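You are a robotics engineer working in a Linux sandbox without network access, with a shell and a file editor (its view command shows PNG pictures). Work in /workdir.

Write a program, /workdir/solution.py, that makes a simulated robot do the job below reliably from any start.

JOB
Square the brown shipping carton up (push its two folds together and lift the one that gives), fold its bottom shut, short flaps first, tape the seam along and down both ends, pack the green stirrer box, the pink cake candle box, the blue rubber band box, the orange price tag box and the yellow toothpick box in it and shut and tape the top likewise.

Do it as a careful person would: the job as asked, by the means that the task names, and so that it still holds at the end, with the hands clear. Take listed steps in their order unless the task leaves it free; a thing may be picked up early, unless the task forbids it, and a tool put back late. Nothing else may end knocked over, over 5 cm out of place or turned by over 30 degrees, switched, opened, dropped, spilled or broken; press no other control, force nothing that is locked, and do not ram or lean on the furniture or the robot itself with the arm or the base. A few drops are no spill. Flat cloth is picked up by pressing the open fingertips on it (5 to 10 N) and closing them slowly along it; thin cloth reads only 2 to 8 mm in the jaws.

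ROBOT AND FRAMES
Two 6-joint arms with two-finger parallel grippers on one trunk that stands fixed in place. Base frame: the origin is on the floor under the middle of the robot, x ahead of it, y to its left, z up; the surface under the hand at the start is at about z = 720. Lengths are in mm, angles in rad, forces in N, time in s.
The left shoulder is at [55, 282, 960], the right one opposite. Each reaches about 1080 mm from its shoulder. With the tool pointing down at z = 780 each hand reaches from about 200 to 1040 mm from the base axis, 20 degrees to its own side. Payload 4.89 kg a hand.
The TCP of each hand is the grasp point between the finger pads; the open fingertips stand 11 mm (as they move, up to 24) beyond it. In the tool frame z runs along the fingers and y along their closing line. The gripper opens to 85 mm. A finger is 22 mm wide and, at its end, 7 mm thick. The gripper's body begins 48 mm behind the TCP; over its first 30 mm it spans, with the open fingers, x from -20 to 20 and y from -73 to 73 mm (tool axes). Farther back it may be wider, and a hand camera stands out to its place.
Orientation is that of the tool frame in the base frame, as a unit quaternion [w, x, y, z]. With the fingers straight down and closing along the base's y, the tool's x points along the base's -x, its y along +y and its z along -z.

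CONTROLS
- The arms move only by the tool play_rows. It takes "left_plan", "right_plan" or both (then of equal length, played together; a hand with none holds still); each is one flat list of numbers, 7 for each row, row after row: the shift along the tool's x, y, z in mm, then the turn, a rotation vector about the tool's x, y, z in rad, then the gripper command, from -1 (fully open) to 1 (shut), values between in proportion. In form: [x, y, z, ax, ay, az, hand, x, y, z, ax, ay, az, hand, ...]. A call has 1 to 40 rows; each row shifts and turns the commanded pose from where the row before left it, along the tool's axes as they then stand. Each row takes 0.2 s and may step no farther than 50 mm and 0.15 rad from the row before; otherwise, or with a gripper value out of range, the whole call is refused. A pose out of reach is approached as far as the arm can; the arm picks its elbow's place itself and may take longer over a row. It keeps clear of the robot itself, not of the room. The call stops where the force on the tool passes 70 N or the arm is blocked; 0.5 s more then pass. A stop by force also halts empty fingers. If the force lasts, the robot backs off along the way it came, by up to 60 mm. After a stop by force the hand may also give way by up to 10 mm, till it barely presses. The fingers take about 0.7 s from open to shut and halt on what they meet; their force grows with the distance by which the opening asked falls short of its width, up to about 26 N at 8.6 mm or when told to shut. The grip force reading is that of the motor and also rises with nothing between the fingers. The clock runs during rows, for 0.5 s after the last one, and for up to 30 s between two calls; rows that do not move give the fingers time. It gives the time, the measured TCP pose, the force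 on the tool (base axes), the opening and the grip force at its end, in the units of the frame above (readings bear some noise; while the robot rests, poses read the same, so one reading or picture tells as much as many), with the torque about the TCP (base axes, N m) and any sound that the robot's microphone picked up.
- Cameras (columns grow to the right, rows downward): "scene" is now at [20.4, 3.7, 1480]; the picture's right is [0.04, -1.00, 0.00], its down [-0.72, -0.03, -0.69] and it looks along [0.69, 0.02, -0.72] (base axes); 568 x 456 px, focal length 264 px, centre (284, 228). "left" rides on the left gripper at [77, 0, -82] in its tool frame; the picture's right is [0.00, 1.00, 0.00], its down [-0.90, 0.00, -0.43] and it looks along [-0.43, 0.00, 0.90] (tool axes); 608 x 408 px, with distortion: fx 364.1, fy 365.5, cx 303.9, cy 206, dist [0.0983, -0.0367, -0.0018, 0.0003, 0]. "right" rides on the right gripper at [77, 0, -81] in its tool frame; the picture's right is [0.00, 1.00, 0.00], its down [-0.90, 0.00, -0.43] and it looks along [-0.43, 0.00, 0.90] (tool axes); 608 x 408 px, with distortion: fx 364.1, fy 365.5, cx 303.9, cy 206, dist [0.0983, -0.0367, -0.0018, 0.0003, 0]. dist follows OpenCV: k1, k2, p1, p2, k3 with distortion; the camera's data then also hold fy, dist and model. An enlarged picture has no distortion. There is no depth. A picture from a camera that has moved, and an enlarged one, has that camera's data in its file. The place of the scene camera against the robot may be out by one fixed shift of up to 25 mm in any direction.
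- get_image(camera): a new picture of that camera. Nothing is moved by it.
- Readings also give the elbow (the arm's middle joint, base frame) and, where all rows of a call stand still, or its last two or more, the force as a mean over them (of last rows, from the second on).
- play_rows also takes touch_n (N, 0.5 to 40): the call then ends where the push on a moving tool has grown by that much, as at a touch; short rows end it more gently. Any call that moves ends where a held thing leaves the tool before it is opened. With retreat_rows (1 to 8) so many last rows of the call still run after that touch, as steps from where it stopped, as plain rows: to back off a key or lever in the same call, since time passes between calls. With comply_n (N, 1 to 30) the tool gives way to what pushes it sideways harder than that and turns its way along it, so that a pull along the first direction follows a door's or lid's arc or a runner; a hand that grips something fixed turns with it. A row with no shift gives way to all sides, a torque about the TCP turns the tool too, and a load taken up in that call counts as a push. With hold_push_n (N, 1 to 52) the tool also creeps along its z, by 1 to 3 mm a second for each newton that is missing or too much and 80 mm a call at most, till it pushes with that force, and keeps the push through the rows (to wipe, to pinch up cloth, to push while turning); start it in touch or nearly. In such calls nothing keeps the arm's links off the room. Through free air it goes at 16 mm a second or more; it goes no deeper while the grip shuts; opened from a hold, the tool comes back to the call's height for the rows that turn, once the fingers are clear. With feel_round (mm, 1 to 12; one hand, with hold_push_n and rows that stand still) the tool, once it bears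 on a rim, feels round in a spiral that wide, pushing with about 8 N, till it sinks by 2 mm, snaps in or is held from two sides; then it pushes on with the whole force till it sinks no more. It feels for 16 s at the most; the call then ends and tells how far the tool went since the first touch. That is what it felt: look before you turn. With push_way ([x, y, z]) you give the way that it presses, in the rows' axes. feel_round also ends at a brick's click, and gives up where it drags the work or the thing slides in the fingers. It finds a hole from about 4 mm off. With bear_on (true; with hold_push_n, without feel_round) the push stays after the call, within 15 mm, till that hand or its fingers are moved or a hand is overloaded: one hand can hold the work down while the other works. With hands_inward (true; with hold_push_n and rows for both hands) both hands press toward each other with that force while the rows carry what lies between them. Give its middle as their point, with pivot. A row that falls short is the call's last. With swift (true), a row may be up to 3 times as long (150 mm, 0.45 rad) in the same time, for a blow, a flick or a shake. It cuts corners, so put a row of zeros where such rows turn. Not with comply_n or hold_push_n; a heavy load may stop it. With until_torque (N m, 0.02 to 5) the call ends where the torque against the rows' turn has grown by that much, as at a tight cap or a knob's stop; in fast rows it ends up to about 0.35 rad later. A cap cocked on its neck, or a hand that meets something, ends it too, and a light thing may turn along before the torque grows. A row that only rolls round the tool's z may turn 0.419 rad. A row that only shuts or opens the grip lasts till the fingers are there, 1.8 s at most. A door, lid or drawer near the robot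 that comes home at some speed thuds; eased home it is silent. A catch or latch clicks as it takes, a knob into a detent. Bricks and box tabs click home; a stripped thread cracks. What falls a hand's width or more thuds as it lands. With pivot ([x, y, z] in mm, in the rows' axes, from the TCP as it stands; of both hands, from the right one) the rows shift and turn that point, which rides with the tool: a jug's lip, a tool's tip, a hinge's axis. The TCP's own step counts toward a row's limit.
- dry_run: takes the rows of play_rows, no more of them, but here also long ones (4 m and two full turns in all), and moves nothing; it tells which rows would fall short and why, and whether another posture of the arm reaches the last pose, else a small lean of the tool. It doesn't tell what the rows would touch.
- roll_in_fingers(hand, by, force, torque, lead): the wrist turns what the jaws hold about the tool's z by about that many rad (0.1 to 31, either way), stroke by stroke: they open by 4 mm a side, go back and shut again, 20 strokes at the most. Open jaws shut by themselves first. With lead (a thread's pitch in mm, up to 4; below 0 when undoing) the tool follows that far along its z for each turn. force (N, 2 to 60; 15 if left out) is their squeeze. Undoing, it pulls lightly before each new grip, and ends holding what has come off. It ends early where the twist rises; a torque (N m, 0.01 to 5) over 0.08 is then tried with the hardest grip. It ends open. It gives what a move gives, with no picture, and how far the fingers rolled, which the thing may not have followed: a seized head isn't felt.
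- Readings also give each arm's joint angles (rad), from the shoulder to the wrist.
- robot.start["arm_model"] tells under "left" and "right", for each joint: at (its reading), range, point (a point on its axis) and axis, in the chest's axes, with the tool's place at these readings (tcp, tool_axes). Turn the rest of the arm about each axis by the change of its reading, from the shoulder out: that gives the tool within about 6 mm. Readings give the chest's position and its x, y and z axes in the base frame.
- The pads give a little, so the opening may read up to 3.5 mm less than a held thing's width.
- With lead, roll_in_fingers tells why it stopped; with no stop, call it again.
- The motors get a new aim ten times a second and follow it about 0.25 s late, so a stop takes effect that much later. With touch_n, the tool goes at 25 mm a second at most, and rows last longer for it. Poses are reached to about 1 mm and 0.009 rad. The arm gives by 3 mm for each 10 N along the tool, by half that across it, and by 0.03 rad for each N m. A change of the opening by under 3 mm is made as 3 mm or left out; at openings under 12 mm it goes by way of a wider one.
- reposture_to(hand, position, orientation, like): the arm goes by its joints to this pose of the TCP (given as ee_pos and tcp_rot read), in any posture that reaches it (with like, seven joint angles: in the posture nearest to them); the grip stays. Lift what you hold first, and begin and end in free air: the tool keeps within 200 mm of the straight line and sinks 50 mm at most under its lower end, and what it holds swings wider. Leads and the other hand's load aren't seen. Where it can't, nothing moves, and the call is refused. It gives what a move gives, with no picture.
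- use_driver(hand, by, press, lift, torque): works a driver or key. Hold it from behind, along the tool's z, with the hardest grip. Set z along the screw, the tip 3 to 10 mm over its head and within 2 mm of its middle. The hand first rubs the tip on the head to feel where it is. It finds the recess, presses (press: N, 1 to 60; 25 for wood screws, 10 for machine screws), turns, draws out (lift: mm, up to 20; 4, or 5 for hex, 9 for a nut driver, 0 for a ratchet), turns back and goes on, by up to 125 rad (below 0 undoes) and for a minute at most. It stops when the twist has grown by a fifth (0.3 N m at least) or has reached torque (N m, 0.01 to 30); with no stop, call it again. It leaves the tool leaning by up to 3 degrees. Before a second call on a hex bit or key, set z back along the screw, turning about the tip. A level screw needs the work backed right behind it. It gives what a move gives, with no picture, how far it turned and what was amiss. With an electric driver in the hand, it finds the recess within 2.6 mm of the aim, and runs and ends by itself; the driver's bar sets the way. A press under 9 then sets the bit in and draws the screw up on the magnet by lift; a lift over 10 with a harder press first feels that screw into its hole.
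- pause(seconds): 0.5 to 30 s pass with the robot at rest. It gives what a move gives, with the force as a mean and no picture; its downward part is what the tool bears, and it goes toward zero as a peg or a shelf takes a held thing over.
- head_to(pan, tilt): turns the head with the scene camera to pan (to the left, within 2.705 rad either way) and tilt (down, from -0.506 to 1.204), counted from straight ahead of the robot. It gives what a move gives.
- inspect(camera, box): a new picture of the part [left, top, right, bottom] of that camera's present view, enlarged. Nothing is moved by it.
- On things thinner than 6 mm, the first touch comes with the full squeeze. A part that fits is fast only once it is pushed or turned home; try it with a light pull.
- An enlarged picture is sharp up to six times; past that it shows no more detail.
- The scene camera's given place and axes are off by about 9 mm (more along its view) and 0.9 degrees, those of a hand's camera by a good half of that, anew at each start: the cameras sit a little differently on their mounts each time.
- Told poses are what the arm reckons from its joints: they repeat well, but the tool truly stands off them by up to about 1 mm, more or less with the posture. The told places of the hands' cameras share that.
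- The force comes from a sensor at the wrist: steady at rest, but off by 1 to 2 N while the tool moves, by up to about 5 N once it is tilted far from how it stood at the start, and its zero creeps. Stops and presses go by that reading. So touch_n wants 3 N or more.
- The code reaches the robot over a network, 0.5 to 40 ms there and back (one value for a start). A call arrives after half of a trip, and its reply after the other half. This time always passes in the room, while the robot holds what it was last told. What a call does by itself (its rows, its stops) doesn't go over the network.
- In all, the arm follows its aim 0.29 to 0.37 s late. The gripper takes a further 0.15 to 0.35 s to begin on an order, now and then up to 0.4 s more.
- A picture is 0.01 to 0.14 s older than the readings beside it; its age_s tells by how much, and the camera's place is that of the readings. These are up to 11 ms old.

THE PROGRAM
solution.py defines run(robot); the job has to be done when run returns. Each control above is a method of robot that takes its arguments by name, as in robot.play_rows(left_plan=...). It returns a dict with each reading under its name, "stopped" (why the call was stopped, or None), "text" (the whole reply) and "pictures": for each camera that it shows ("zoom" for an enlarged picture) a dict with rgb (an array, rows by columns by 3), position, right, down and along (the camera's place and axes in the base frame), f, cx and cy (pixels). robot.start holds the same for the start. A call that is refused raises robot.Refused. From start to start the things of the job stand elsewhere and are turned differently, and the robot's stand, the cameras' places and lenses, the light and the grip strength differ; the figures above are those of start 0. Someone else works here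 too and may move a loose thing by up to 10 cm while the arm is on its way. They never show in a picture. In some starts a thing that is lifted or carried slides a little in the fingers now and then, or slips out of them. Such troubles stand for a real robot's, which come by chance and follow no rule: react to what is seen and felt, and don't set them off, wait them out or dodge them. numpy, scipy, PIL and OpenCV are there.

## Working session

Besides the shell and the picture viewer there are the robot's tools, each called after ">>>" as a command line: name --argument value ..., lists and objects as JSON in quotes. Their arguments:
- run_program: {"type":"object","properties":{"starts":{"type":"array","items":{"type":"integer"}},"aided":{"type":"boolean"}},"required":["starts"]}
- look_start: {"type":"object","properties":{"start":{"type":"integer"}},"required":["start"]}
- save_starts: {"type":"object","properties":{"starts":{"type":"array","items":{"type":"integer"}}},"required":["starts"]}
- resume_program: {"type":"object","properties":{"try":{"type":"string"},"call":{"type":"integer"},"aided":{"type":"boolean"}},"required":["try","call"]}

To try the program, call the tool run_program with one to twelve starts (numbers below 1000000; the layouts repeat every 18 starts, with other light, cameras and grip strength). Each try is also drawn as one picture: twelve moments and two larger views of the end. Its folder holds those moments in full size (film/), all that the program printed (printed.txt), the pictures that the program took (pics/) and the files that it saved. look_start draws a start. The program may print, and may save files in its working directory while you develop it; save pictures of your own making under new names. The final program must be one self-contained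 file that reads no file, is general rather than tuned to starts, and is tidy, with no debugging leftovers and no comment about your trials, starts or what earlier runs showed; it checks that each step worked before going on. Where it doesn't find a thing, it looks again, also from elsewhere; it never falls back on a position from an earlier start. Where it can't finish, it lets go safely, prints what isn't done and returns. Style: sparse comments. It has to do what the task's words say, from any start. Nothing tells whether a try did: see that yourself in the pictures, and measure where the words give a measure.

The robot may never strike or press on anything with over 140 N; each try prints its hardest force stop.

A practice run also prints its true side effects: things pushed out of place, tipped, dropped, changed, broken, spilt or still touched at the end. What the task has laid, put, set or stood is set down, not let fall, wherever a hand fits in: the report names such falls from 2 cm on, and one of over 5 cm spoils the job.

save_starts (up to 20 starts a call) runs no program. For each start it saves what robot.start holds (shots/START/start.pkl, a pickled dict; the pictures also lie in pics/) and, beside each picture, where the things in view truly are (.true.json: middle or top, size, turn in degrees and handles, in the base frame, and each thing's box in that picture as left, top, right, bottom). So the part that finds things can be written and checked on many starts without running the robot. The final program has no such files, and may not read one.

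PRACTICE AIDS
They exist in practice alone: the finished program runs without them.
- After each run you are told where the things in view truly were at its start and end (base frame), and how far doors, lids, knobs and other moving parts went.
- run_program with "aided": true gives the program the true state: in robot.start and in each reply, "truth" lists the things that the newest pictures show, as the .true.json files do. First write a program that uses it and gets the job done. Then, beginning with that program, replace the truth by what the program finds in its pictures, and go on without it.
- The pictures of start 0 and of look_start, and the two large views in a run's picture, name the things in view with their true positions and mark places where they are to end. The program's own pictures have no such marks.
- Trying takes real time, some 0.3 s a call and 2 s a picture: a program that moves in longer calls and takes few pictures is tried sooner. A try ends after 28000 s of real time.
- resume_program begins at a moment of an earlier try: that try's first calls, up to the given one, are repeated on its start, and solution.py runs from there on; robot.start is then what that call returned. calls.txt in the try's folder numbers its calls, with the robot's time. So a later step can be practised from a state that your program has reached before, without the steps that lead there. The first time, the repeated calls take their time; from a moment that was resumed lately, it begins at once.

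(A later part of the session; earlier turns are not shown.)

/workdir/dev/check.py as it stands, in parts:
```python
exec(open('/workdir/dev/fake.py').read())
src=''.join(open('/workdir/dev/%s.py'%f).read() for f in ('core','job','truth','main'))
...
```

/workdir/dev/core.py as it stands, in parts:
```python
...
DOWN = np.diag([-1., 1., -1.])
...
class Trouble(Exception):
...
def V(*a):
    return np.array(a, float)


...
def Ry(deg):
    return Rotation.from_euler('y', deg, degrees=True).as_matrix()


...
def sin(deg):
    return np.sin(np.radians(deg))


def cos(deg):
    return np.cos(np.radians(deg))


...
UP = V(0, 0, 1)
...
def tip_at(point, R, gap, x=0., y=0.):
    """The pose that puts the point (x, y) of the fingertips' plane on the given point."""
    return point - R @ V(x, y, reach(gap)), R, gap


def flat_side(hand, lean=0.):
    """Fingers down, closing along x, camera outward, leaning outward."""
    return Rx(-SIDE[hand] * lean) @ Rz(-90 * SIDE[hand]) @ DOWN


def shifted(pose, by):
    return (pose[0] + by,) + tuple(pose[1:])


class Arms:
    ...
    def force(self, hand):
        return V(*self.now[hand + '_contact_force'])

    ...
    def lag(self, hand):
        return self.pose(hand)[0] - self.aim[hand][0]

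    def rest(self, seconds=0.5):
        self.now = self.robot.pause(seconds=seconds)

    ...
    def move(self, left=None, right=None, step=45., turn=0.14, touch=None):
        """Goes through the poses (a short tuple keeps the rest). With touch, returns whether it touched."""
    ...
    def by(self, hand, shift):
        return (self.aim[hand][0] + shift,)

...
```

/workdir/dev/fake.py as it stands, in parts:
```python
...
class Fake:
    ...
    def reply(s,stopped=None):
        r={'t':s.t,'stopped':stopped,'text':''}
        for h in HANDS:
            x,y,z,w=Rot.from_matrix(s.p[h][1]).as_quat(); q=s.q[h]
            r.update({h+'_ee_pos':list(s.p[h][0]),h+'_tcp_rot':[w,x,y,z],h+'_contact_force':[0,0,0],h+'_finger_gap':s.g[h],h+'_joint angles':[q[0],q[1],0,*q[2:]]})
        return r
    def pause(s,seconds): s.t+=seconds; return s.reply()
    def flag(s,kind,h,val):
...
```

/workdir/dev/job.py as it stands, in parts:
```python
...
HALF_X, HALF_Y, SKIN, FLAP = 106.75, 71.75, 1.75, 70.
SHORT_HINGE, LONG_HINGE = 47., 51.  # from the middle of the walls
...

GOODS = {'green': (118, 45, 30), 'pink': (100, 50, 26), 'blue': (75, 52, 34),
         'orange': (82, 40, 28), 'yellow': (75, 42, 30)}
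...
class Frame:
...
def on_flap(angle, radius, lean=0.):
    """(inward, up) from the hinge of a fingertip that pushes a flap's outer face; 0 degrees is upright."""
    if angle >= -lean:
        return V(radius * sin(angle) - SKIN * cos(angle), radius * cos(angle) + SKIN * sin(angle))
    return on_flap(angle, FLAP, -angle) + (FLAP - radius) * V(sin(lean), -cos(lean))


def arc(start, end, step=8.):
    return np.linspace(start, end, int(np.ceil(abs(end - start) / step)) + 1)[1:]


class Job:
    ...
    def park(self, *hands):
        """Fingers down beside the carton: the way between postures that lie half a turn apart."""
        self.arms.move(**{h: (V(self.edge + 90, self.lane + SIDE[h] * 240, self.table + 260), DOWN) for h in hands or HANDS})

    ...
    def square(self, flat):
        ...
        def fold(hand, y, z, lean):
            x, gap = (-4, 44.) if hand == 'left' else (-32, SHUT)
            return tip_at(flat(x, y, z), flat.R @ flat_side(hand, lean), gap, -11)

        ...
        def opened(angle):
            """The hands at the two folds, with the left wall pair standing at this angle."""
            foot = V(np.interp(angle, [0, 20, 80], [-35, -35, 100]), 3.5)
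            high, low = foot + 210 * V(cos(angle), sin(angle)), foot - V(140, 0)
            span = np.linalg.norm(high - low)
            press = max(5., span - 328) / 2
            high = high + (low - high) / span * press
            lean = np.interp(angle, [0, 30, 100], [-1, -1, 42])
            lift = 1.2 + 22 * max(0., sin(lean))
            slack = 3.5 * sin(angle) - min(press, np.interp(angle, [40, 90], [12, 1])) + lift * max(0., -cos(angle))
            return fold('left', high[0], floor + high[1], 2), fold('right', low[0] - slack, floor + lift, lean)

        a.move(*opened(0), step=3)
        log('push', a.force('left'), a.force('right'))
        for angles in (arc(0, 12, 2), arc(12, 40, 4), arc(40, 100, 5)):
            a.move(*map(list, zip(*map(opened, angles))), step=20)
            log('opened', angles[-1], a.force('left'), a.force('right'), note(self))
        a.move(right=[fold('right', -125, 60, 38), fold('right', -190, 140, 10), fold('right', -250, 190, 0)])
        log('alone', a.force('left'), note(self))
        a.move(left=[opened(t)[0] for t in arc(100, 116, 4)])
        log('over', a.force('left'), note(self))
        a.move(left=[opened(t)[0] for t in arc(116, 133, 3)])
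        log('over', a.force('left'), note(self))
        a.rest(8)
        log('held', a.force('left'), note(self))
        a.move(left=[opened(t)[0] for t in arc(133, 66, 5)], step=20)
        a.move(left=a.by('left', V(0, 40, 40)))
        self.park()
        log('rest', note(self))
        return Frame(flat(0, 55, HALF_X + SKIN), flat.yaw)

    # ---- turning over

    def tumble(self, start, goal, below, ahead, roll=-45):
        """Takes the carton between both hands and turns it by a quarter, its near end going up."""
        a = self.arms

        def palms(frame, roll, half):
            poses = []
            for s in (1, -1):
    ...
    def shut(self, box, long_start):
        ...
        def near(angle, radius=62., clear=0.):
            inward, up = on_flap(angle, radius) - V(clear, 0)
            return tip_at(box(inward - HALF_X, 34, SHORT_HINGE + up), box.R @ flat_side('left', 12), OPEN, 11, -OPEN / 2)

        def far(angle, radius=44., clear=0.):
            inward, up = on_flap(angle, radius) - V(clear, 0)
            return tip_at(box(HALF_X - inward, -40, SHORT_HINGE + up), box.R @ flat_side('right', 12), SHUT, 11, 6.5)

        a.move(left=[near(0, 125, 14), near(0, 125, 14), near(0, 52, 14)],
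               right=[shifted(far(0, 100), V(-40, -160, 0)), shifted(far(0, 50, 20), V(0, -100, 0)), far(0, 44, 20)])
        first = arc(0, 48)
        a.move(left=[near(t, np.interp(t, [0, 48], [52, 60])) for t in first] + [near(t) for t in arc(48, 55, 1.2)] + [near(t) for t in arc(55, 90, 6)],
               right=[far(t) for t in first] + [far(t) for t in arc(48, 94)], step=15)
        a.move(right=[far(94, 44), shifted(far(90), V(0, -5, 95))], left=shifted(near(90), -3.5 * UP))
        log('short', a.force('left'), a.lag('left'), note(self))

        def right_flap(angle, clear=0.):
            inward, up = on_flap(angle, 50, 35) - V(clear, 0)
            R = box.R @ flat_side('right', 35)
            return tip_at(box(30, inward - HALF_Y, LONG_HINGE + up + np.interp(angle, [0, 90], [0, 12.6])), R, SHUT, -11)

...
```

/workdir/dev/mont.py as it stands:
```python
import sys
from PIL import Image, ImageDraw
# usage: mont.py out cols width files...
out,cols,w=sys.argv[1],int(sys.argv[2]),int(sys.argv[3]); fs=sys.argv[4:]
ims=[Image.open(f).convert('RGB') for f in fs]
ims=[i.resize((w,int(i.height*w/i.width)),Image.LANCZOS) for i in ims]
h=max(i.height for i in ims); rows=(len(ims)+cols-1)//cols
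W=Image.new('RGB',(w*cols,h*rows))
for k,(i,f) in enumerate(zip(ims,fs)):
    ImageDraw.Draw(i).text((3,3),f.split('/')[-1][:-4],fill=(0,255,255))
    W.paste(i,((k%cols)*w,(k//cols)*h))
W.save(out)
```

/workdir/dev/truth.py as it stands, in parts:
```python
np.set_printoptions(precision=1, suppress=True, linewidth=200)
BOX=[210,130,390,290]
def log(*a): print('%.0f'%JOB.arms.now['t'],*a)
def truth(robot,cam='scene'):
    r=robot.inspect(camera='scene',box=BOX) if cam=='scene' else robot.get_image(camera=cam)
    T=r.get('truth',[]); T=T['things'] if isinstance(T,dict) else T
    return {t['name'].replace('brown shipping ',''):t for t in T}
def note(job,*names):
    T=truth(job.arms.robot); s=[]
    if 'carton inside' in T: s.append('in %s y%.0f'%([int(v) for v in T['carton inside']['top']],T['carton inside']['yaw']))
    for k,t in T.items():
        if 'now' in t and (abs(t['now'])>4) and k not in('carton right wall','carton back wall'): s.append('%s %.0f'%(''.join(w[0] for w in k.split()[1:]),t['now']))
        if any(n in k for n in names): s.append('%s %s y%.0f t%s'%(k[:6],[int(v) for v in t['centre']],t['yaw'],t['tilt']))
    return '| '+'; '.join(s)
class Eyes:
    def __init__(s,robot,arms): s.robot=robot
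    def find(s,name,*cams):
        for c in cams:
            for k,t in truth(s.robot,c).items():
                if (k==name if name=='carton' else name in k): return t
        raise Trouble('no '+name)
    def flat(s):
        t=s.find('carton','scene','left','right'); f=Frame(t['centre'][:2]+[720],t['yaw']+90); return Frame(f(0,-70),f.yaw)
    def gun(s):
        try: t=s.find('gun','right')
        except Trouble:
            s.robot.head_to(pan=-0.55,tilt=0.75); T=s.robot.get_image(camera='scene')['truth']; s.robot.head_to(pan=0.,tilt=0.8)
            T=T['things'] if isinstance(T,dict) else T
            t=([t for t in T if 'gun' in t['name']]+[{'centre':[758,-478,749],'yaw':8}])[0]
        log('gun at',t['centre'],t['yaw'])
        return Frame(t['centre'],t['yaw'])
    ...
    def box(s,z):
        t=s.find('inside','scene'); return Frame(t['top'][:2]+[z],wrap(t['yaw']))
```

>>> run_program --starts '[0,4]' --aided true

```text
start 0: the program ran to its end; ended at 52 s after 34 calls; force stops 1, the hardest at 85 N; side effects: order carton is still touched; picture: runs/017_start0/film.png
truly, at the start (base frame, mm): brown shipping carton middle [739.0, 10.0, 722.0], turned -96.0 degrees; green stirrer box middle [625.0, 222.0, 747.0], turned -92.0 degrees; brown shipping carton inside top [695.0, 14.0, 793.0], turned -96.0 degrees; pink cake candle box middle [710.0, 222.0, 745.0], turned -86.0 degrees; blue rubber band box middle [755.0, -306.0, 749.0], turned -96.0 degrees; orange price tag box middle [792.0, 222.0, 746.0], turned -93.0 degrees; yellow toothpick box middle [665.0, -302.0, 747.0], turned -90.0 degrees; long goods board middle [750.0, 222.0, 730.0], turned -90.0 degrees; short goods board middle [713.0, -304.0, 726.0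], turned -93.0 degrees; brown shipping carton right bottom flap middle [640.0, -156.0, 724.0], turned to -0.0 degrees (shut 90.0, open 0.0); brown shipping carton back wall middle [726.0, -129.0, 731.0], turned to 178.0 degrees (shut 90.0, open 0.0); brown shipping carton back bottom flap middle [640.0, -121.0, 731.0], turned to 0.0 degrees (shut 90.0, open 0.0); rubber ball middle [875.0, 222.0, 754.0], turned -90.0 degrees; brown shipping carton back top flap middle [812.0, -138.0, 731.0], turned to 0.0 degrees (shut 90.0, open 0.0); brown shipping carton left bottom flap middle [661.0, 53.0, 728.0], turned to 0.0 degrees (shut 90.0, open 0.0); brown shipping carton left wall middle [743.0, 45.0, 728.0], turned to 2.0 degrees (shut 90.0, open 0.0)
truly, at the end (base frame, mm): brown shipping carton middle [633.0, -202.0, 892.0], turned 89.0 degrees; green stirrer box middle [625.0, 222.0, 747.0], turned -92.0 degrees; pink cake candle box middle [710.0, 222.0, 745.0], turned -86.0 degrees; orange price tag box middle [792.0, 222.0, 746.0], turned -93.0 degrees; brown shipping carton front top flap middle [719.0, -204.0, 894.0], turned to 0.0 degrees (shut 90.0, open 0.0); brown shipping carton front bottom flap middle [546.0, -200.0, 890.0], turned to 0.1 degrees (shut 90.0, open 0.0); brown shipping carton right wall middle [637.0, -99.0, 795.0], turned to 76.5 degrees (shut 90.0, open 0.0); brown shipping carton right top flap middle [719.0, -101.0, 797.0], turned to 0.0 degrees (shut 90.0, open 0.0); brown shipping carton right bottom flap middle [555.0, -98.0, 793.0], turned to 0.1 degrees (shut 90.0, open 0.0); brown shipping carton back wall middle [636.0, -204.0, 748.0], turned to 103.5 degrees (shut 90.0, open 0.0); brown shipping carton left wall middle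 [632.0, -307.0, 845.0], turned to 76.5 degrees (shut 90.0, open 0.0); brown shipping carton back top flap middle [723.0, -206.0, 752.0], turned to 2.0 degrees (shut 90.0, open 0.0); brown shipping carton left top flap middle [714.0, -308.0, 848.0], turned to 0.0 degrees (shut 90.0, open 0.0); brown shipping carton back bottom flap middle [550.0, -203.0, 747.0], turned to 1.3 degrees (shut 90.0, open 0.0); brown shipping carton left bottom flap middle [550.0, -305.0, 843.0], turned to 0.0 degrees (shut 90.0, open 0.0); long goods board middle [750.0, 222.0, 730.0], turned -90.0 degrees
truly, parts that move: brown shipping carton right bottom flap turns from 90 (shut) to 0 (open) degrees: -0 at the start, -0 to 0.1 on the way, 0.1 at the end; brown shipping carton back wall turns from 90 (shut) to 0 (open) degrees: 178 at the start, 65.2 to 178 on the way, 103.5 at the end; brown shipping carton back bottom flap turns from 90 (shut) to 0 (open) degrees: 0 at the start, 0 to 1.3 on the way, 1.3 at the end; brown shipping carton back top flap turns from 90 (shut) to 0 (open) degrees: 0 at the start, 0 to 3.4 on the way, 2 at the end; brown shipping carton left bottom flap turns from 90 (shut) to 0 (open) degrees: 0 at the start, 0 to 0 on the way, 0 at the end; brown shipping carton left wall turns from 90 (shut) to 0 (open) degrees: 2 at the start, 2 to 114.8 on the way, 76.5 at the end; brown shipping carton front bottom flap turns from 90 (shut) to 0 (open) degrees: 0 at the start, 0 to 0.1 on the way, 0.1 at the end; brown shipping carton front top flap turns from 90 (shut) to 0 (open) degrees: 0 at the start, 0 to 0 on the way, 0 at the end

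start 4: the program ran to its end; ended at 124 s after 78 calls; force stops 0; side effects: order carton back bottom is still touched; order carton right bottom is still touched; picture: runs/017_start4/film.png
truly, at the start (base frame, mm): brown shipping carton middle [849.0, -99.0, 722.0], turned -93.0 degrees; green stirrer box middle [709.0, 123.0, 747.0], turned -94.0 degrees; brown shipping carton inside top [805.0, -96.0, 793.0], turned -93.0 degrees; pink cake candle box middle [794.0, 120.0, 745.0], turned -88.0 degrees; blue rubber band box middle [828.0, -400.0, 749.0], turned -95.0 degrees; orange price tag box middle [875.0, 71.0, 746.0], turned -115.0 degrees; yellow toothpick box middle [739.0, -396.0, 747.0], turned -89.0 degrees; short goods board middle [787.0, -398.0, 726.0], turned -92.0 degrees; brown shipping carton right bottom flap middle [756.0, -269.0, 724.0], turned to -0.0 degrees (shut 90.0, open 0.0); brown shipping carton back bottom flap middle [754.0, -234.0, 731.0], turned to 0.0 degrees (shut 90.0, open 0.0); red tape gun middle [849.0, -576.0, 749.0], turned 4.0 degrees; brown shipping carton back wall middle [841.0, -239.0, 731.0], turned to 178.0 degrees (shut 90.0, open 0.0); brown shipping carton left bottom flap middle [769.0, -59.0, 728.0], turned to 0.0 degrees (shut 90.0, open 0.0); long goods board middle [834.0, 118.0, 730.0], turned -92.0 degrees; brown shipping carton front bottom flap middle [763.0, -94.0, 722.0], turned to 0.0 degrees (shut 90.0, open 0.0)
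truly, at the end (base frame, mm): brown shipping carton middle [730.0, 40.0, 842.0], turned 178.0 degrees; green stirrer box middle [709.0, 123.0, 747.0], turned -94.0 degrees; brown shipping carton inside top [727.0, -32.0, 885.0], turned 178.0 degrees; pink cake candle box middle [794.0, 120.0, 745.0], turned -88.0 degrees; blue rubber band box middle [830.0, -400.0, 749.0], turned -96.0 degrees; orange price tag box middle [875.0, 71.0, 746.0], turned -115.0 degrees; yellow toothpick box middle [740.0, -396.0, 747.0], turned -90.0 degrees; brown shipping carton back bottom flap middle [714.0, -139.0, 891.0], turned to -88.0 degrees (shut 90.0, open 0.0); brown shipping carton right bottom flap middle [652.0, -31.0, 891.0], turned to 84.4 degrees (shut 90.0, open 0.0); brown shipping carton back wall middle [716.0, -103.0, 840.0], turned to 93.5 degrees (shut 90.0, open 0.0); brown shipping carton right wall middle [616.0, -27.0, 841.0], turned to 86.5 degrees (shut 90.0, open 0.0); brown shipping carton left bottom flap middle [815.0, -35.0, 920.0], turned to 23.9 degrees (shut 90.0, open 0.0); brown shipping carton back top flap middle [715.0, -110.0, 754.0], turned to -14.0 degrees (shut 90.0, open 0.0); brown shipping carton front bottom flap middle [730.0, 46.0, 928.0], turned to -11.2 degrees (shut 90.0, open 0.0); brown shipping carton right top flap middle [616.0, -25.0, 758.0], turned to 0.1 degrees (shut 90.0, open 0.0); brown shipping carton left wall middle [830.0, -36.0, 841.0], turned to 86.5 degrees (shut 90.0, open 0.0)
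truly, parts that move: brown shipping carton right bottom flap turns from 90 (shut) to 0 (open) degrees: -0 at the start, -0 to 84.4 on the way, 84.4 at the end; brown shipping carton back bottom flap turns from 90 (shut) to 0 (open) degrees: 0 at the start, -88 to 0 on the way, -88 at the end; brown shipping carton back wall turns from 90 (shut) to 0 (open) degrees: 178 at the start, 45.2 to 178 on the way, 93.5 at the end; brown shipping carton left bottom flap turns from 90 (shut) to 0 (open) degrees: 0 at the start, 0 to 63.7 on the way, 23.9 at the end; brown shipping carton front bottom flap turns from 90 (shut) to 0 (open) degrees: 0 at the start, -27.6 to 0.1 on the way, -11.2 at the end; brown shipping carton right top flap turns from 90 (shut) to 0 (open) degrees: -0 at the start, -0 to 0.1 on the way, 0.1 at the end; lid left corner tab turns from 85 (shut) to 0 (open) degrees: -0 at the start, -0 to -0 on the way, -0 at the end; brown shipping carton back top flap turns from 90 (shut) to 0 (open) degrees: 0 at the start, -22.5 to 3.9 on the way, -14 at the end
```

```bash
cd /workdir; for s in 0 4; do grep -v '^ *$' runs/017_start$s/printed.txt | grep -v -e '^  File' -e '^    ' -e '^  roll'| cut -c1-200 | tail -n +4| head -24; done; python3 dev/mont.py /tmp/m.png 5 290 $(ls runs/017_start0/pics/*zoom.png | tail -7) $(ls runs/017_start4/pics/*zoom.png | tail -13)
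```

```text
19 push [ 1.7 28.9  2.3] [ -2.6 -29.4   1.4]
21 opened 12.0 [ 2.9 24.4  3.5] [ -2.8 -25.5   1.5] | in [600, -9, 814] y-91; lw 14
23 opened 40.0 [0.5 3.3 1.5] [-0.4 -3.9 -1.8] | in [598, -18, 845] y-91; lw 42
26 opened 100.0 [1.7 0.2 5.2] [ 0.3  0.4 -2.1] | in [597, -53, 817] y89; lw 105
29 alone [0.9 0.  5.8] | in [597, -54, 817] y89; lw 99
30 over [ 0.7 -2.9  9.6] | in [597, -76, 789] y89; lw 115
32 over [0.1 0.  0.1] | in [591, -194, 819] y89; lw 87
41 held [-0.1  0.2  0. ] | in [590, -221, 821] y89; lw 76
48 rest | in [590, -222, 821] y89; lw 76
Traceback (most recent call last):
<run_path>.Trouble: stopped in row 16 (right hand): the force on the tool passed its limit at 85 N (the readings are from after the stop); the commanded pose is now the measured one
28 floor -0.014582592742954148
31 push [-1.8 27.   4.3] [ -0.4 -27.5   0.1]
33 opened 12.0 [ 0.4 27.2  2.2] [ -0.5 -27.6   0.7] | in [667, -101, 822] y-88
35 opened 40.0 [0.5 3.4 0.8] [-0.1 -4.6  0.2] | in [666, -116, 844] y-88; lw 43
38 opened 100.0 [-0.9 -0.1  5.8] [ 1.6  0.4 -2. ] | in [666, -152, 816] y92; lw 105
40 alone [-0.5 -0.4  6.4] | in [666, -152, 817] y91; lw 99
42 over [-1.1 -3.3  8.3] | in [667, -175, 789] y91; lw 115
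43 over [ 0.2 -1.2  2.3] | in [667, -180, 749] y92; lw 135
52 held [ 0.1 -0.9  1.9] | in [667, -180, 749] y92; lw 135
60 rest | in [665, -95, 843] y-88; lw 75
66 squeeze [2.8 8.7 0.4] [ 0.7 -9.3 -0.4]
69 turned [ 2.6  8.6 -2. ] [  2.  -10.3  -1.2]
73 tumbled | in [735, -118, 886] y-179; lw 89
77 box [ 735. -118.  841.] 1.0 735.0 -118
87 short [-0.3  1.9  7.1] [-0.   1.1  3.9] | in [746, -129, 886] y163; fbf -11; rbf 83; lbf 32; bbf -13; lw 87
92 right flap [0.4 0.4 4.8] [ 2.1 -0.5  4.2] | in [733, -31, 884] y177; bbf -85; rbf 82; lbf 16; lw 85; fbf -11; btf -21
102 left flap [0.7 0.2 7.7] [-0.6 -0.5  3.6] | in [728, -32, 885] y178; bbf -87; rbf 84; btf -14; lbf 24; fbf -11; lw 86
105 gun at [758, -478, 749] 8
113 gun 0.0 [-0.8  0.7  0. ]
Traceback (most recent call last):
<run_path>.Trouble: the roller met no carton
```

View /tmp/m.png

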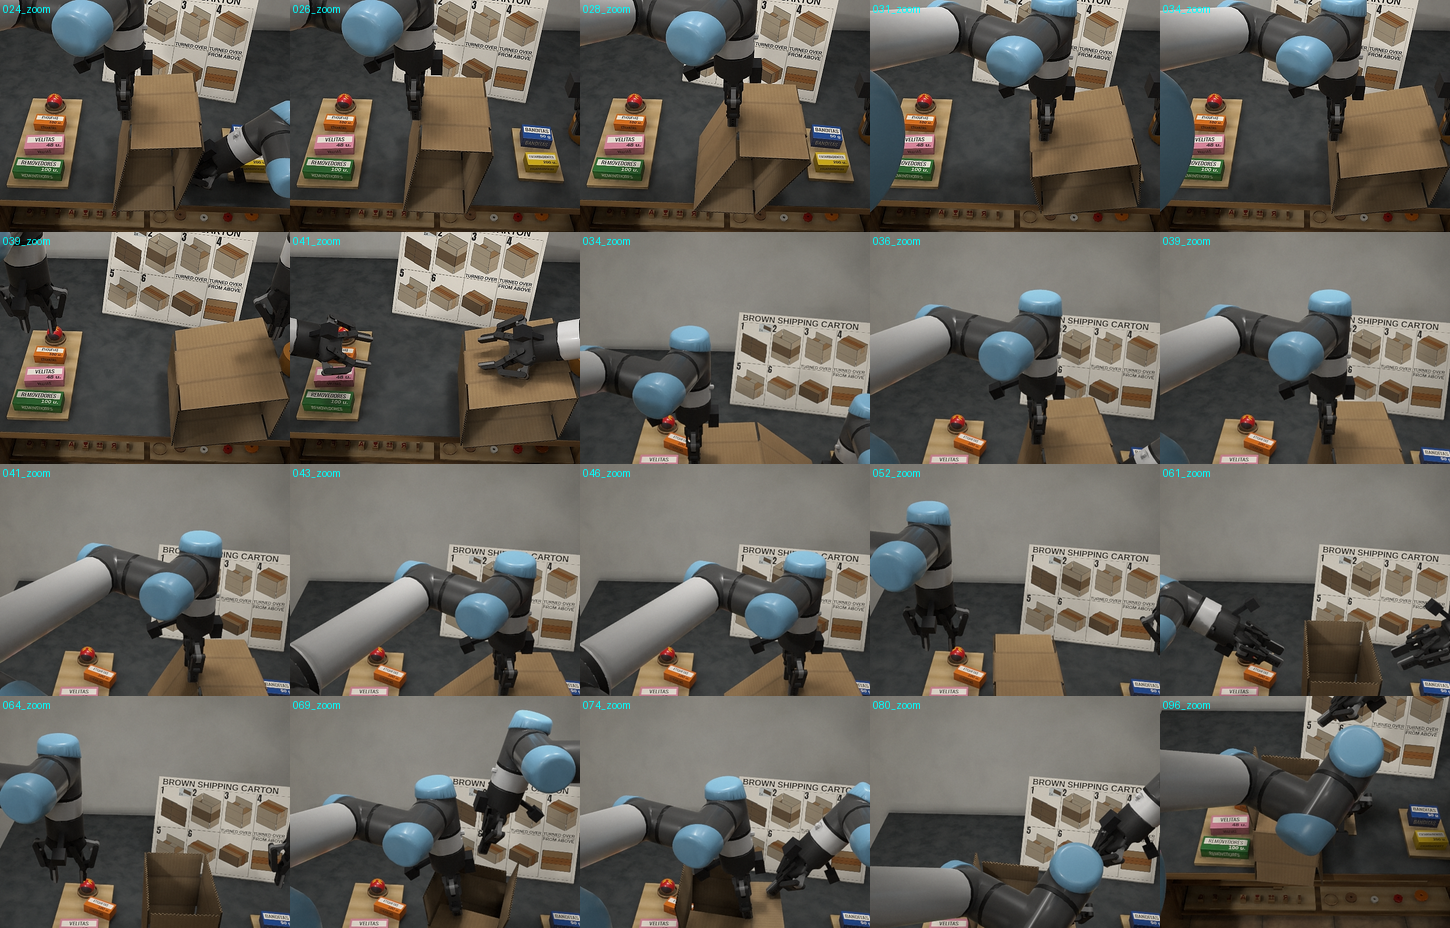

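```bash
cd /workdir; python3 - <<'E'
s=open('dev/job.py').read()
i=s.index("        for angles in (arc(0, 12, 2)"); j=s.index("    # ---- turning over")
s=s[:i]+'''        for angles in (arc(0, 12, 2), arc(12, 40, 4), arc(40, 90, 5)):
            a.move(*map(list, zip(*map(opened, angles))), step=20)
            log('opened', angles[-1], a.force('left'), a.force('right'), note(self))

        def on_top(angle, above):
            point = flat(-4, FOOT + 210 * cos(angle) - 62, floor + 3.5 + 210 * sin(angle) + above)
            return tip_at(point, flat.R @ flat_side('right', 32), 44., 11)

        a.move(right=[fold('right', -110, 60, 36), fold('right', -130, 230, 32), on_top(90, 40), on_top(90, 14)])
        log('alone', a.force('left'), note(self))
        if not a.move(right=on_top(90, -8), step=3, touch=3):
            raise Trouble('the carton did not stand up')
        top = (a.aim['right'][0] - on_top(90, 0)[0])[2]
        a.move(right=on_top(90, top - 3), step=3)
        log('top', top, a.force('left'), a.force('right'), note(self))
        a.move(left=[a.by('left', V(0, 15, 5)), a.by('left', V(0, 70, 40))], step=20)
        log('right alone', a.force('right'), note(self))
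        bent = lambda angle: on_top(angle, top - np.interp(angle, [100, 130], [3, 1.5]))
        a.move(right=[bent(t) for t in arc(90, 112, 4)])
        log('over', a.force('right'), note(self))
        a.move(right=[bent(t) for t in arc(112, 134, 4)])
        log('over', a.force('right'), note(self))
        a.rest(8)
        a.move(right=[bent(t) for t in arc(134, 86, 4)])
        log('back', a.force('right'), note(self))
        a.move(right=[on_top(84, 10), on_top(84, 50)], step=10)
        self.park()
        log('rest', note(self))
        return Frame(flat(0, FOOT - 55, HALF_X + SKIN), flat.yaw)

'''+s[j:]
s=s.replace("[-35, -35, 100]), 3.5)","[-35, -35, FOOT]), 3.5)")
s=s.replace("GOODS = {","FOOT = 90.\n\nGOODS = {")
i=s.index("        a.move(left=[near(0, 125, 14), near(0, 125"); j=s.index("        def right_flap")
s=s[:i]+'''        def backing(angle, radius=48., clear=0.):
            inward, up = on_flap(angle, radius) - V(clear, 0)
            return tip_at(box(inward - HALF_X, -5, SHORT_HINGE + up), box.R @ Ry(-42) @ DOWN, 54., -11)

        a.move(left=[shifted(backing(0, 90, 50), V(0, 120, 0)), backing(0, 60, 40), backing(0, 48, 16)],
               right=[shifted(far(0, 100), V(-40, -160, 0)), shifted(far(0, 50, 20), V(0, -100, 0)), far(0, 44, 20)])
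        log('ready', note(self))
        a.move(left=[backing(t) for t in np.r_[0, arc(0, 48)]], right=[far(t) for t in np.r_[0, arc(0, 48)]], step=10)
        log('half', a.force('left'), a.force('right'), note(self))
        a.move(right=[far(t) for t in arc(48, 94)], step=15)
        log('far', a.force('left'), a.force('right'), note(self))
        a.move(left=[backing(t) for t in arc(48, 8, 10)] + [backing(0, 110, 20), near(0, 125, 10), near(0, 52, 10)])
        log('again', a.force('left'), a.force('right'), note(self))
        a.move(left=[near(t, np.interp(t, [0, 48], [52, 62])) for t in arc(0, 90, 7)], step=15)
        log('near', a.force('left'), a.force('right'), note(self))
        a.move(right=[far(94, 44), shifted(far(90), V(0, -5, 95))], left=shifted(near(90), -3.5 * UP))
        log('short', a.force('left'), a.lag('left'), note(self))

'''+s[j:]
open('dev/job.py','w').write(s)
s=open('dev/truth.py').read()
i=s.index("        try: t=s.find('gun'"); j=s.index("        log('gun at'")
s=s[:i]+"""        try: t=s.find('gun','right')
        except Trouble: t=s.gun0
"""+s[j:]
s=s.replace("def __init__(s,robot,arms): s.robot=robot","""def __init__(s,robot,arms):
        s.robot=robot; T=robot.start.get('truth',[]); T=T['things'] if isinstance(T,dict) else T
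        s.gun0=([t for t in T if 'gun' in t['name']]+[{'centre':[758,-478,749],'yaw':8}])[0]
        if robot.start.get('t',1)==0: robot.head_to(pan=0.,tilt=0.8)""")
s=s.replace("BOX=[210,130,390,290]","BOX=[215,140,385,290]")
open('dev/truth.py','w').write(s)
s=open('dev/fake.py').read()
s=s.replace("    def pause(s","    def head_to(s,**k): return s.reply()\n    def pause(s")
open('dev/fake.py','w').write(s)
E
python3 dev/check.py 0 4 15 13
```

```text
== 0 edge 551 t 375: square:260 close b 137; shut:359 close b 128
== 4 edge 635 t 376: square:260 close b 137; shut:359 close b 128; tumble:300 low l 798; pack_one:485 stretch l 0.309
== 15 edge 548 t 376: square:260 close b 137; shut:359 close b 128; tumble:300 low l 798; tape:455 limit q3 r 0.131; feel:421 limit q3 r 0.127; tape:457 fast r -0.464
== 13 edge 651 t 376: square:260 close b 137; shut:359 close b 128; tape:437 stretch r 0.295; tumble:300 low l 800
```

>>> run_program --starts '[0,4]' --aided true

```text
start 0: the program ran to its end; ended at 164 s after 102 calls; force stops 0; side effects: order carton on the floor; tape gun is still touched; picture: runs/018_start0/film.png
truly, at the start (base frame, mm): brown shipping carton middle [739.0, 10.0, 722.0], turned -96.0 degrees; green stirrer box middle [625.0, 222.0, 747.0], turned -92.0 degrees; brown shipping carton inside top [695.0, 14.0, 793.0], turned -96.0 degrees; pink cake candle box middle [710.0, 222.0, 745.0], turned -86.0 degrees; blue rubber band box middle [755.0, -306.0, 749.0], turned -96.0 degrees; orange price tag box middle [792.0, 222.0, 746.0], turned -93.0 degrees; yellow toothpick box middle [665.0, -302.0, 747.0], turned -90.0 degrees; long goods board middle [750.0, 222.0, 730.0], turned -90.0 degrees; short goods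 board middle [713.0, -304.0, 726.0], turned -93.0 degrees; brown shipping carton right bottom flap middle [640.0, -156.0, 724.0], turned to -0.0 degrees (shut 90.0, open 0.0); brown shipping carton back wall middle [726.0, -129.0, 731.0], turned to 178.0 degrees (shut 90.0, open 0.0); brown shipping carton back bottom flap middle [640.0, -121.0, 731.0], turned to 0.0 degrees (shut 90.0, open 0.0); rubber ball middle [875.0, 222.0, 754.0], turned -90.0 degrees; brown shipping carton back top flap middle [812.0, -138.0, 731.0], turned to 0.0 degrees (shut 90.0, open 0.0); brown shipping carton left bottom flap middle [661.0, 53.0, 728.0], turned to 0.0 degrees (shut 90.0, open 0.0); brown shipping carton left wall middle [743.0, 45.0, 728.0], turned to 2.0 degrees (shut 90.0, open 0.0)
truly, at the end (base frame, mm): brown shipping carton middle [486.0, -21.0, 108.0], turned -102.0 degrees; green stirrer box middle [625.0, 222.0, 747.0], turned -92.0 degrees; pink cake candle box middle [710.0, 222.0, 745.0], turned -86.0 degrees; orange price tag box middle [792.0, 222.0, 746.0], turned -93.0 degrees; red tape gun middle [511.0, -31.0, 1009.0], turned 8.0 degrees; long goods board middle [750.0, 222.0, 730.0], turned -90.0 degrees; rubber ball middle [875.0, 222.0, 754.0], turned -90.0 degrees; short goods board middle [713.0, -304.0, 726.0], turned -93.0 degrees; shipping carton leaflet middle [1066.0, -131.0, 853.0], turned -103.0 degrees
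truly, parts that move: brown shipping carton right bottom flap turns from 90 (shut) to 0 (open) degrees: -0 at the start, -0 to 90.9 on the way, 85.6 at the end; brown shipping carton back wall turns from 90 (shut) to 0 (open) degrees: 178 at the start, 45.7 to 178 on the way, 92.8 at the end; brown shipping carton back bottom flap turns from 90 (shut) to 0 (open) degrees: 0 at the start, -2 to 4.6 on the way, -2 at the end; brown shipping carton back top flap turns from 90 (shut) to 0 (open) degrees: 0 at the start, -1.8 to 1.4 on the way, 0.4 at the end; brown shipping carton left bottom flap turns from 90 (shut) to 0 (open) degrees: 0 at the start, 0 to 94 on the way, 54.4 at the end; brown shipping carton left wall turns from 90 (shut) to 0 (open) degrees: 2 at the start, 2 to 134.3 on the way, 87.2 at the end; brown shipping carton front bottom flap turns from 90 (shut) to 0 (open) degrees: 0 at the start, -0.8 to 0.1 on the way, -0.8 at the end; brown shipping carton front top flap turns from 90 (shut) to 0 (open) degrees: 0 at the start, 0 to 7.1 on the way, 1.3 at the end

start 4: the program ran to its end; ended at 44 s after 35 calls; force stops 0; side effects: none; picture: runs/018_start4/film.png
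truly, at the start (base frame, mm): brown shipping carton middle [849.0, -99.0, 722.0], turned -93.0 degrees; green stirrer box middle [709.0, 123.0, 747.0], turned -94.0 degrees; brown shipping carton inside top [805.0, -96.0, 793.0], turned -93.0 degrees; pink cake candle box middle [794.0, 120.0, 745.0], turned -88.0 degrees; blue rubber band box middle [828.0, -400.0, 749.0], turned -95.0 degrees; orange price tag box middle [875.0, 71.0, 746.0], turned -115.0 degrees; yellow toothpick box middle [739.0, -396.0, 747.0], turned -89.0 degrees; short goods board middle [787.0, -398.0, 726.0], turned -92.0 degrees; brown shipping carton right bottom flap middle [756.0, -269.0, 724.0], turned to -0.0 degrees (shut 90.0, open 0.0); brown shipping carton back bottom flap middle [754.0, -234.0, 731.0], turned to 0.0 degrees (shut 90.0, open 0.0); red tape gun middle [849.0, -576.0, 749.0], turned 4.0 degrees; brown shipping carton back wall middle [841.0, -239.0, 731.0], turned to 178.0 degrees (shut 90.0, open 0.0); brown shipping carton left bottom flap middle [769.0, -59.0, 728.0], turned to 0.0 degrees (shut 90.0, open 0.0); long goods board middle [834.0, 118.0, 730.0], turned -92.0 degrees; brown shipping carton front bottom flap middle [763.0, -94.0, 722.0], turned to 0.0 degrees (shut 90.0, open 0.0)
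truly, at the end (base frame, mm): brown shipping carton middle [710.0, -62.0, 722.0], turned -92.0 degrees; green stirrer box middle [709.0, 123.0, 747.0], turned -94.0 degrees; brown shipping carton inside top [666.0, -60.0, 793.0], turned -92.0 degrees; pink cake candle box middle [794.0, 120.0, 745.0], turned -88.0 degrees; blue rubber band box middle [828.0, -400.0, 749.0], turned -95.0 degrees; orange price tag box middle [875.0, 71.0, 746.0], turned -115.0 degrees; yellow toothpick box middle [739.0, -396.0, 747.0], turned -89.0 degrees; brown shipping carton back wall middle [706.0, -178.0, 804.0], turned to 145.7 degrees (shut 90.0, open 0.0); brown shipping carton back bottom flap middle [620.0, -174.0, 804.0], turned to 0.0 degrees (shut 90.0, open 0.0); brown shipping carton back top flap middle [792.0, -181.0, 804.0], turned to 0.0 degrees (shut 90.0, open 0.0); brown shipping carton left wall middle [712.0, -14.0, 765.0], turned to 34.3 degrees (shut 90.0, open 0.0); brown shipping carton left bottom flap middle [630.0, -11.0, 765.0], turned to 0.1 degrees (shut 90.0, open 0.0); brown shipping carton left top flap middle [794.0, -17.0, 765.0], turned to 0.0 degrees (shut 90.0, open 0.0); brown shipping carton right bottom flap middle [622.0, -223.0, 761.0], turned to 0.0 degrees (shut 90.0, open 0.0); brown shipping carton front bottom flap middle [624.0, -59.0, 722.0], turned to 0.1 degrees (shut 90.0, open 0.0); brown shipping carton front top flap middle [797.0, -65.0, 722.0], turned to 0.2 degrees (shut 90.0, open 0.0)
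truly, parts that move: brown shipping carton right bottom flap turns from 90 (shut) to 0 (open) degrees: -0 at the start, -0 to -0 on the way, 0 at the end; brown shipping carton back bottom flap turns from 90 (shut) to 0 (open) degrees: 0 at the start, 0 to 0 on the way, 0 at the end; brown shipping carton back wall turns from 90 (shut) to 0 (open) degrees: 178 at the start, 84.3 to 178 on the way, 145.7 at the end; brown shipping carton left bottom flap turns from 90 (shut) to 0 (open) degrees: 0 at the start, 0 to 0.1 on the way, 0.1 at the end; brown shipping carton front bottom flap turns from 90 (shut) to 0 (open) degrees: 0 at the start, 0 to 0.1 on the way, 0.1 at the end; brown shipping carton right top flap turns from 90 (shut) to 0 (open) degrees: -0 at the start, -0 to 0.1 on the way, 0.1 at the end; lid left corner tab turns from 85 (shut) to 0 (open) degrees: -0 at the start, -0 to -0 on the way, -0 at the end; brown shipping carton back top flap turns from 90 (shut) to 0 (open) degrees: 0 at the start, 0 to 0 on the way, 0 at the end
```

```bash
cd /workdir; for s in 0 4; do grep -v '^ *$' runs/018_start$s/printed.txt | grep -v -e '^  File' -e '^    ' | cut -c1-170 | tail -n +4| head -48; done; python3 dev/mont.py /tmp/m.png 5 290 $(ls runs/018_start0/pics/*zoom.png | tail -11) $(ls runs/018_start4/pics/*zoom.png | tail -4)
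```

```text
22 push [ 0.6 30.1  3.2] [ -2.4 -31.4   3. ]
23 opened 12.0 [ 2.3 28.2  2.8] [ -1.4 -28.6  -0.1] | in [600, -4, 822] y-90
25 opened 40.0 [0.2 4.3 1. ] [ 0.3 -4.7 -0.4] | in [599, -22, 844] y-90; lw 43
28 opened 90.0 [1.3 1.  4. ] [ 0.3 -0.3 -1.7] | in [599, -47, 829] y-89; lw 96
31 alone [-0.5  1.2  4.5] | in [598, -49, 831] y-90; lw 88
34 top 3.6031890858382667 [0.5 1.6 0. ] [-0.7  0.8  6.6] | in [598, -49, 831] y-90; lw 88
36 right alone [-0.6  1.6  6.5] | in [598, -49, 832] y-90; lw 87
38 over [-1.4 -2.6 11.4] | in [598, -85, 798] y90; lw 110
39 over [ 0.  -0.3  1.7] | in [599, -102, 750] y89; lw 134
51 back [2.5 0.7 7. ] | in [599, -42, 832] y-85; lw 87
56 rest | in [600, -41, 833] y-91; lw 86
61 squeeze [-1.2 10.3  1.8] [  0.  -10.9   0.8]
64 turned [-0.3  9.8 -1.2] [ 0.8 -7.8  0.3]
69 tumbled | in [688, -52, 886] y180; lw 92
73 box [688. -52. 841.] 0.0 691.0 -51.0
78 ready | in [688, -52, 886] y180; lw 92
80 half [-5.9  1.6  1.7] [6.  0.4 0.5] | in [690, -52, 886] y179; rbf 48; lbf 43; lw 89
82 far [-4.3  1.8  2. ] [0.3 1.  4.6] | in [690, -52, 886] y179; rbf 47; lbf 93; lw 89
87 again [-0.4 -0.5  1.2] [0.1 0.5 3.9] | in [690, -52, 886] y179; lbf 94; rbf 23; lw 89
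90 near [0.3 0.5 3.4] [1.  0.3 3.4] | in [695, -52, 886] y178; lbf 94; rbf 88; lw 87
92 short [0.8 0.7 5.4] [ 1.  -0.3  2.1] | in [695, -52, 886] y178; rbf 90; lbf 91; lw 87
98 right flap [-0.4  2.8  4.2] [ 2.4 -4.6  3.1] | in [692, -5, 886] y-172; bbf 4; rbf 91; lbf 91; lw 87; ftf 7
108 left flap [0.1 1.9 3. ] [ 1.4 -0.6  1.7] | in [685, -3, 887] y-161; rbf 85; lbf 55
111 gun at [758, -478, 749] 8
116 gun 22.0 [ 0.  -2.6  0.6]
127   roll 120 -9 off -2.4 push 2.7 gap 22.0 [-3.1  2.   1.7]
128   roll 120 11 off -1.6 push 0.4 gap 22.0 [-2.4  2.1  1.6]
129   roll 120 31 off -0.1 push 1.1 gap 22.0 [-2.4  2.3  1.9]
130   roll 120 51 off 1.2 push 0.0 gap 22.0 [-2.2  2.3  1.5]
135   roll 105 65 off 1.3 push 0.5 gap 22.0 [-2.9  1.2  1.2]
136   roll 78 65 off 3.3 push 3.1 gap 28.4 [-11.1  -1.2   2.4]
138   roll 43 65 off 4.6 push 2.1 gap 41.6 [-9.5 -0.5  2. ]
141   roll 8 65 off 6.3 push -0.8 gap 26.0 [-7.5 -0.4  1.3]
142   roll -27 65 off 8.3 push 1.5 gap 32.4 [-8.8 -1.4  0.6]
148   roll -52 65 off 10.1 push -0.1 gap 22.0 [-0.8  0.4  0.3]
151   roll -77 65 off 12.1 push -0.4 gap 22.0 [-1.   0.7  0. ]
154   roll -104 65 off 14.1 push -0.4 gap 22.0 [0.2 0.8 0. ]
Traceback (most recent call last):
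<run_path>.Trouble: the roller met no carton
29 floor -0.21458259274299962
32 push [ 0.1 26.3  1.4] [ -0.9 -27.3   0.9]
34 opened 12.0 [ 1.2 25.1  3.5] [ -1.  -24.    0.7] | in [668, -107, 813] y-89; lw 14
36 opened 40.0 [0.9 3.4 1.1] [-0.1 -3.7  0.1] | in [667, -119, 844] y-89; lw 43
38 opened 90.0 [0.7 0.9 2.5] [ 0.4 -0.3 -1.9] | in [667, -145, 830] y-89; lw 96
42 alone [ 0.  -0.4 -0.1] | in [666, -60, 793] y-92; lw 34
Traceback (most recent call last):
<run_path>.Trouble: the carton did not stand up
```

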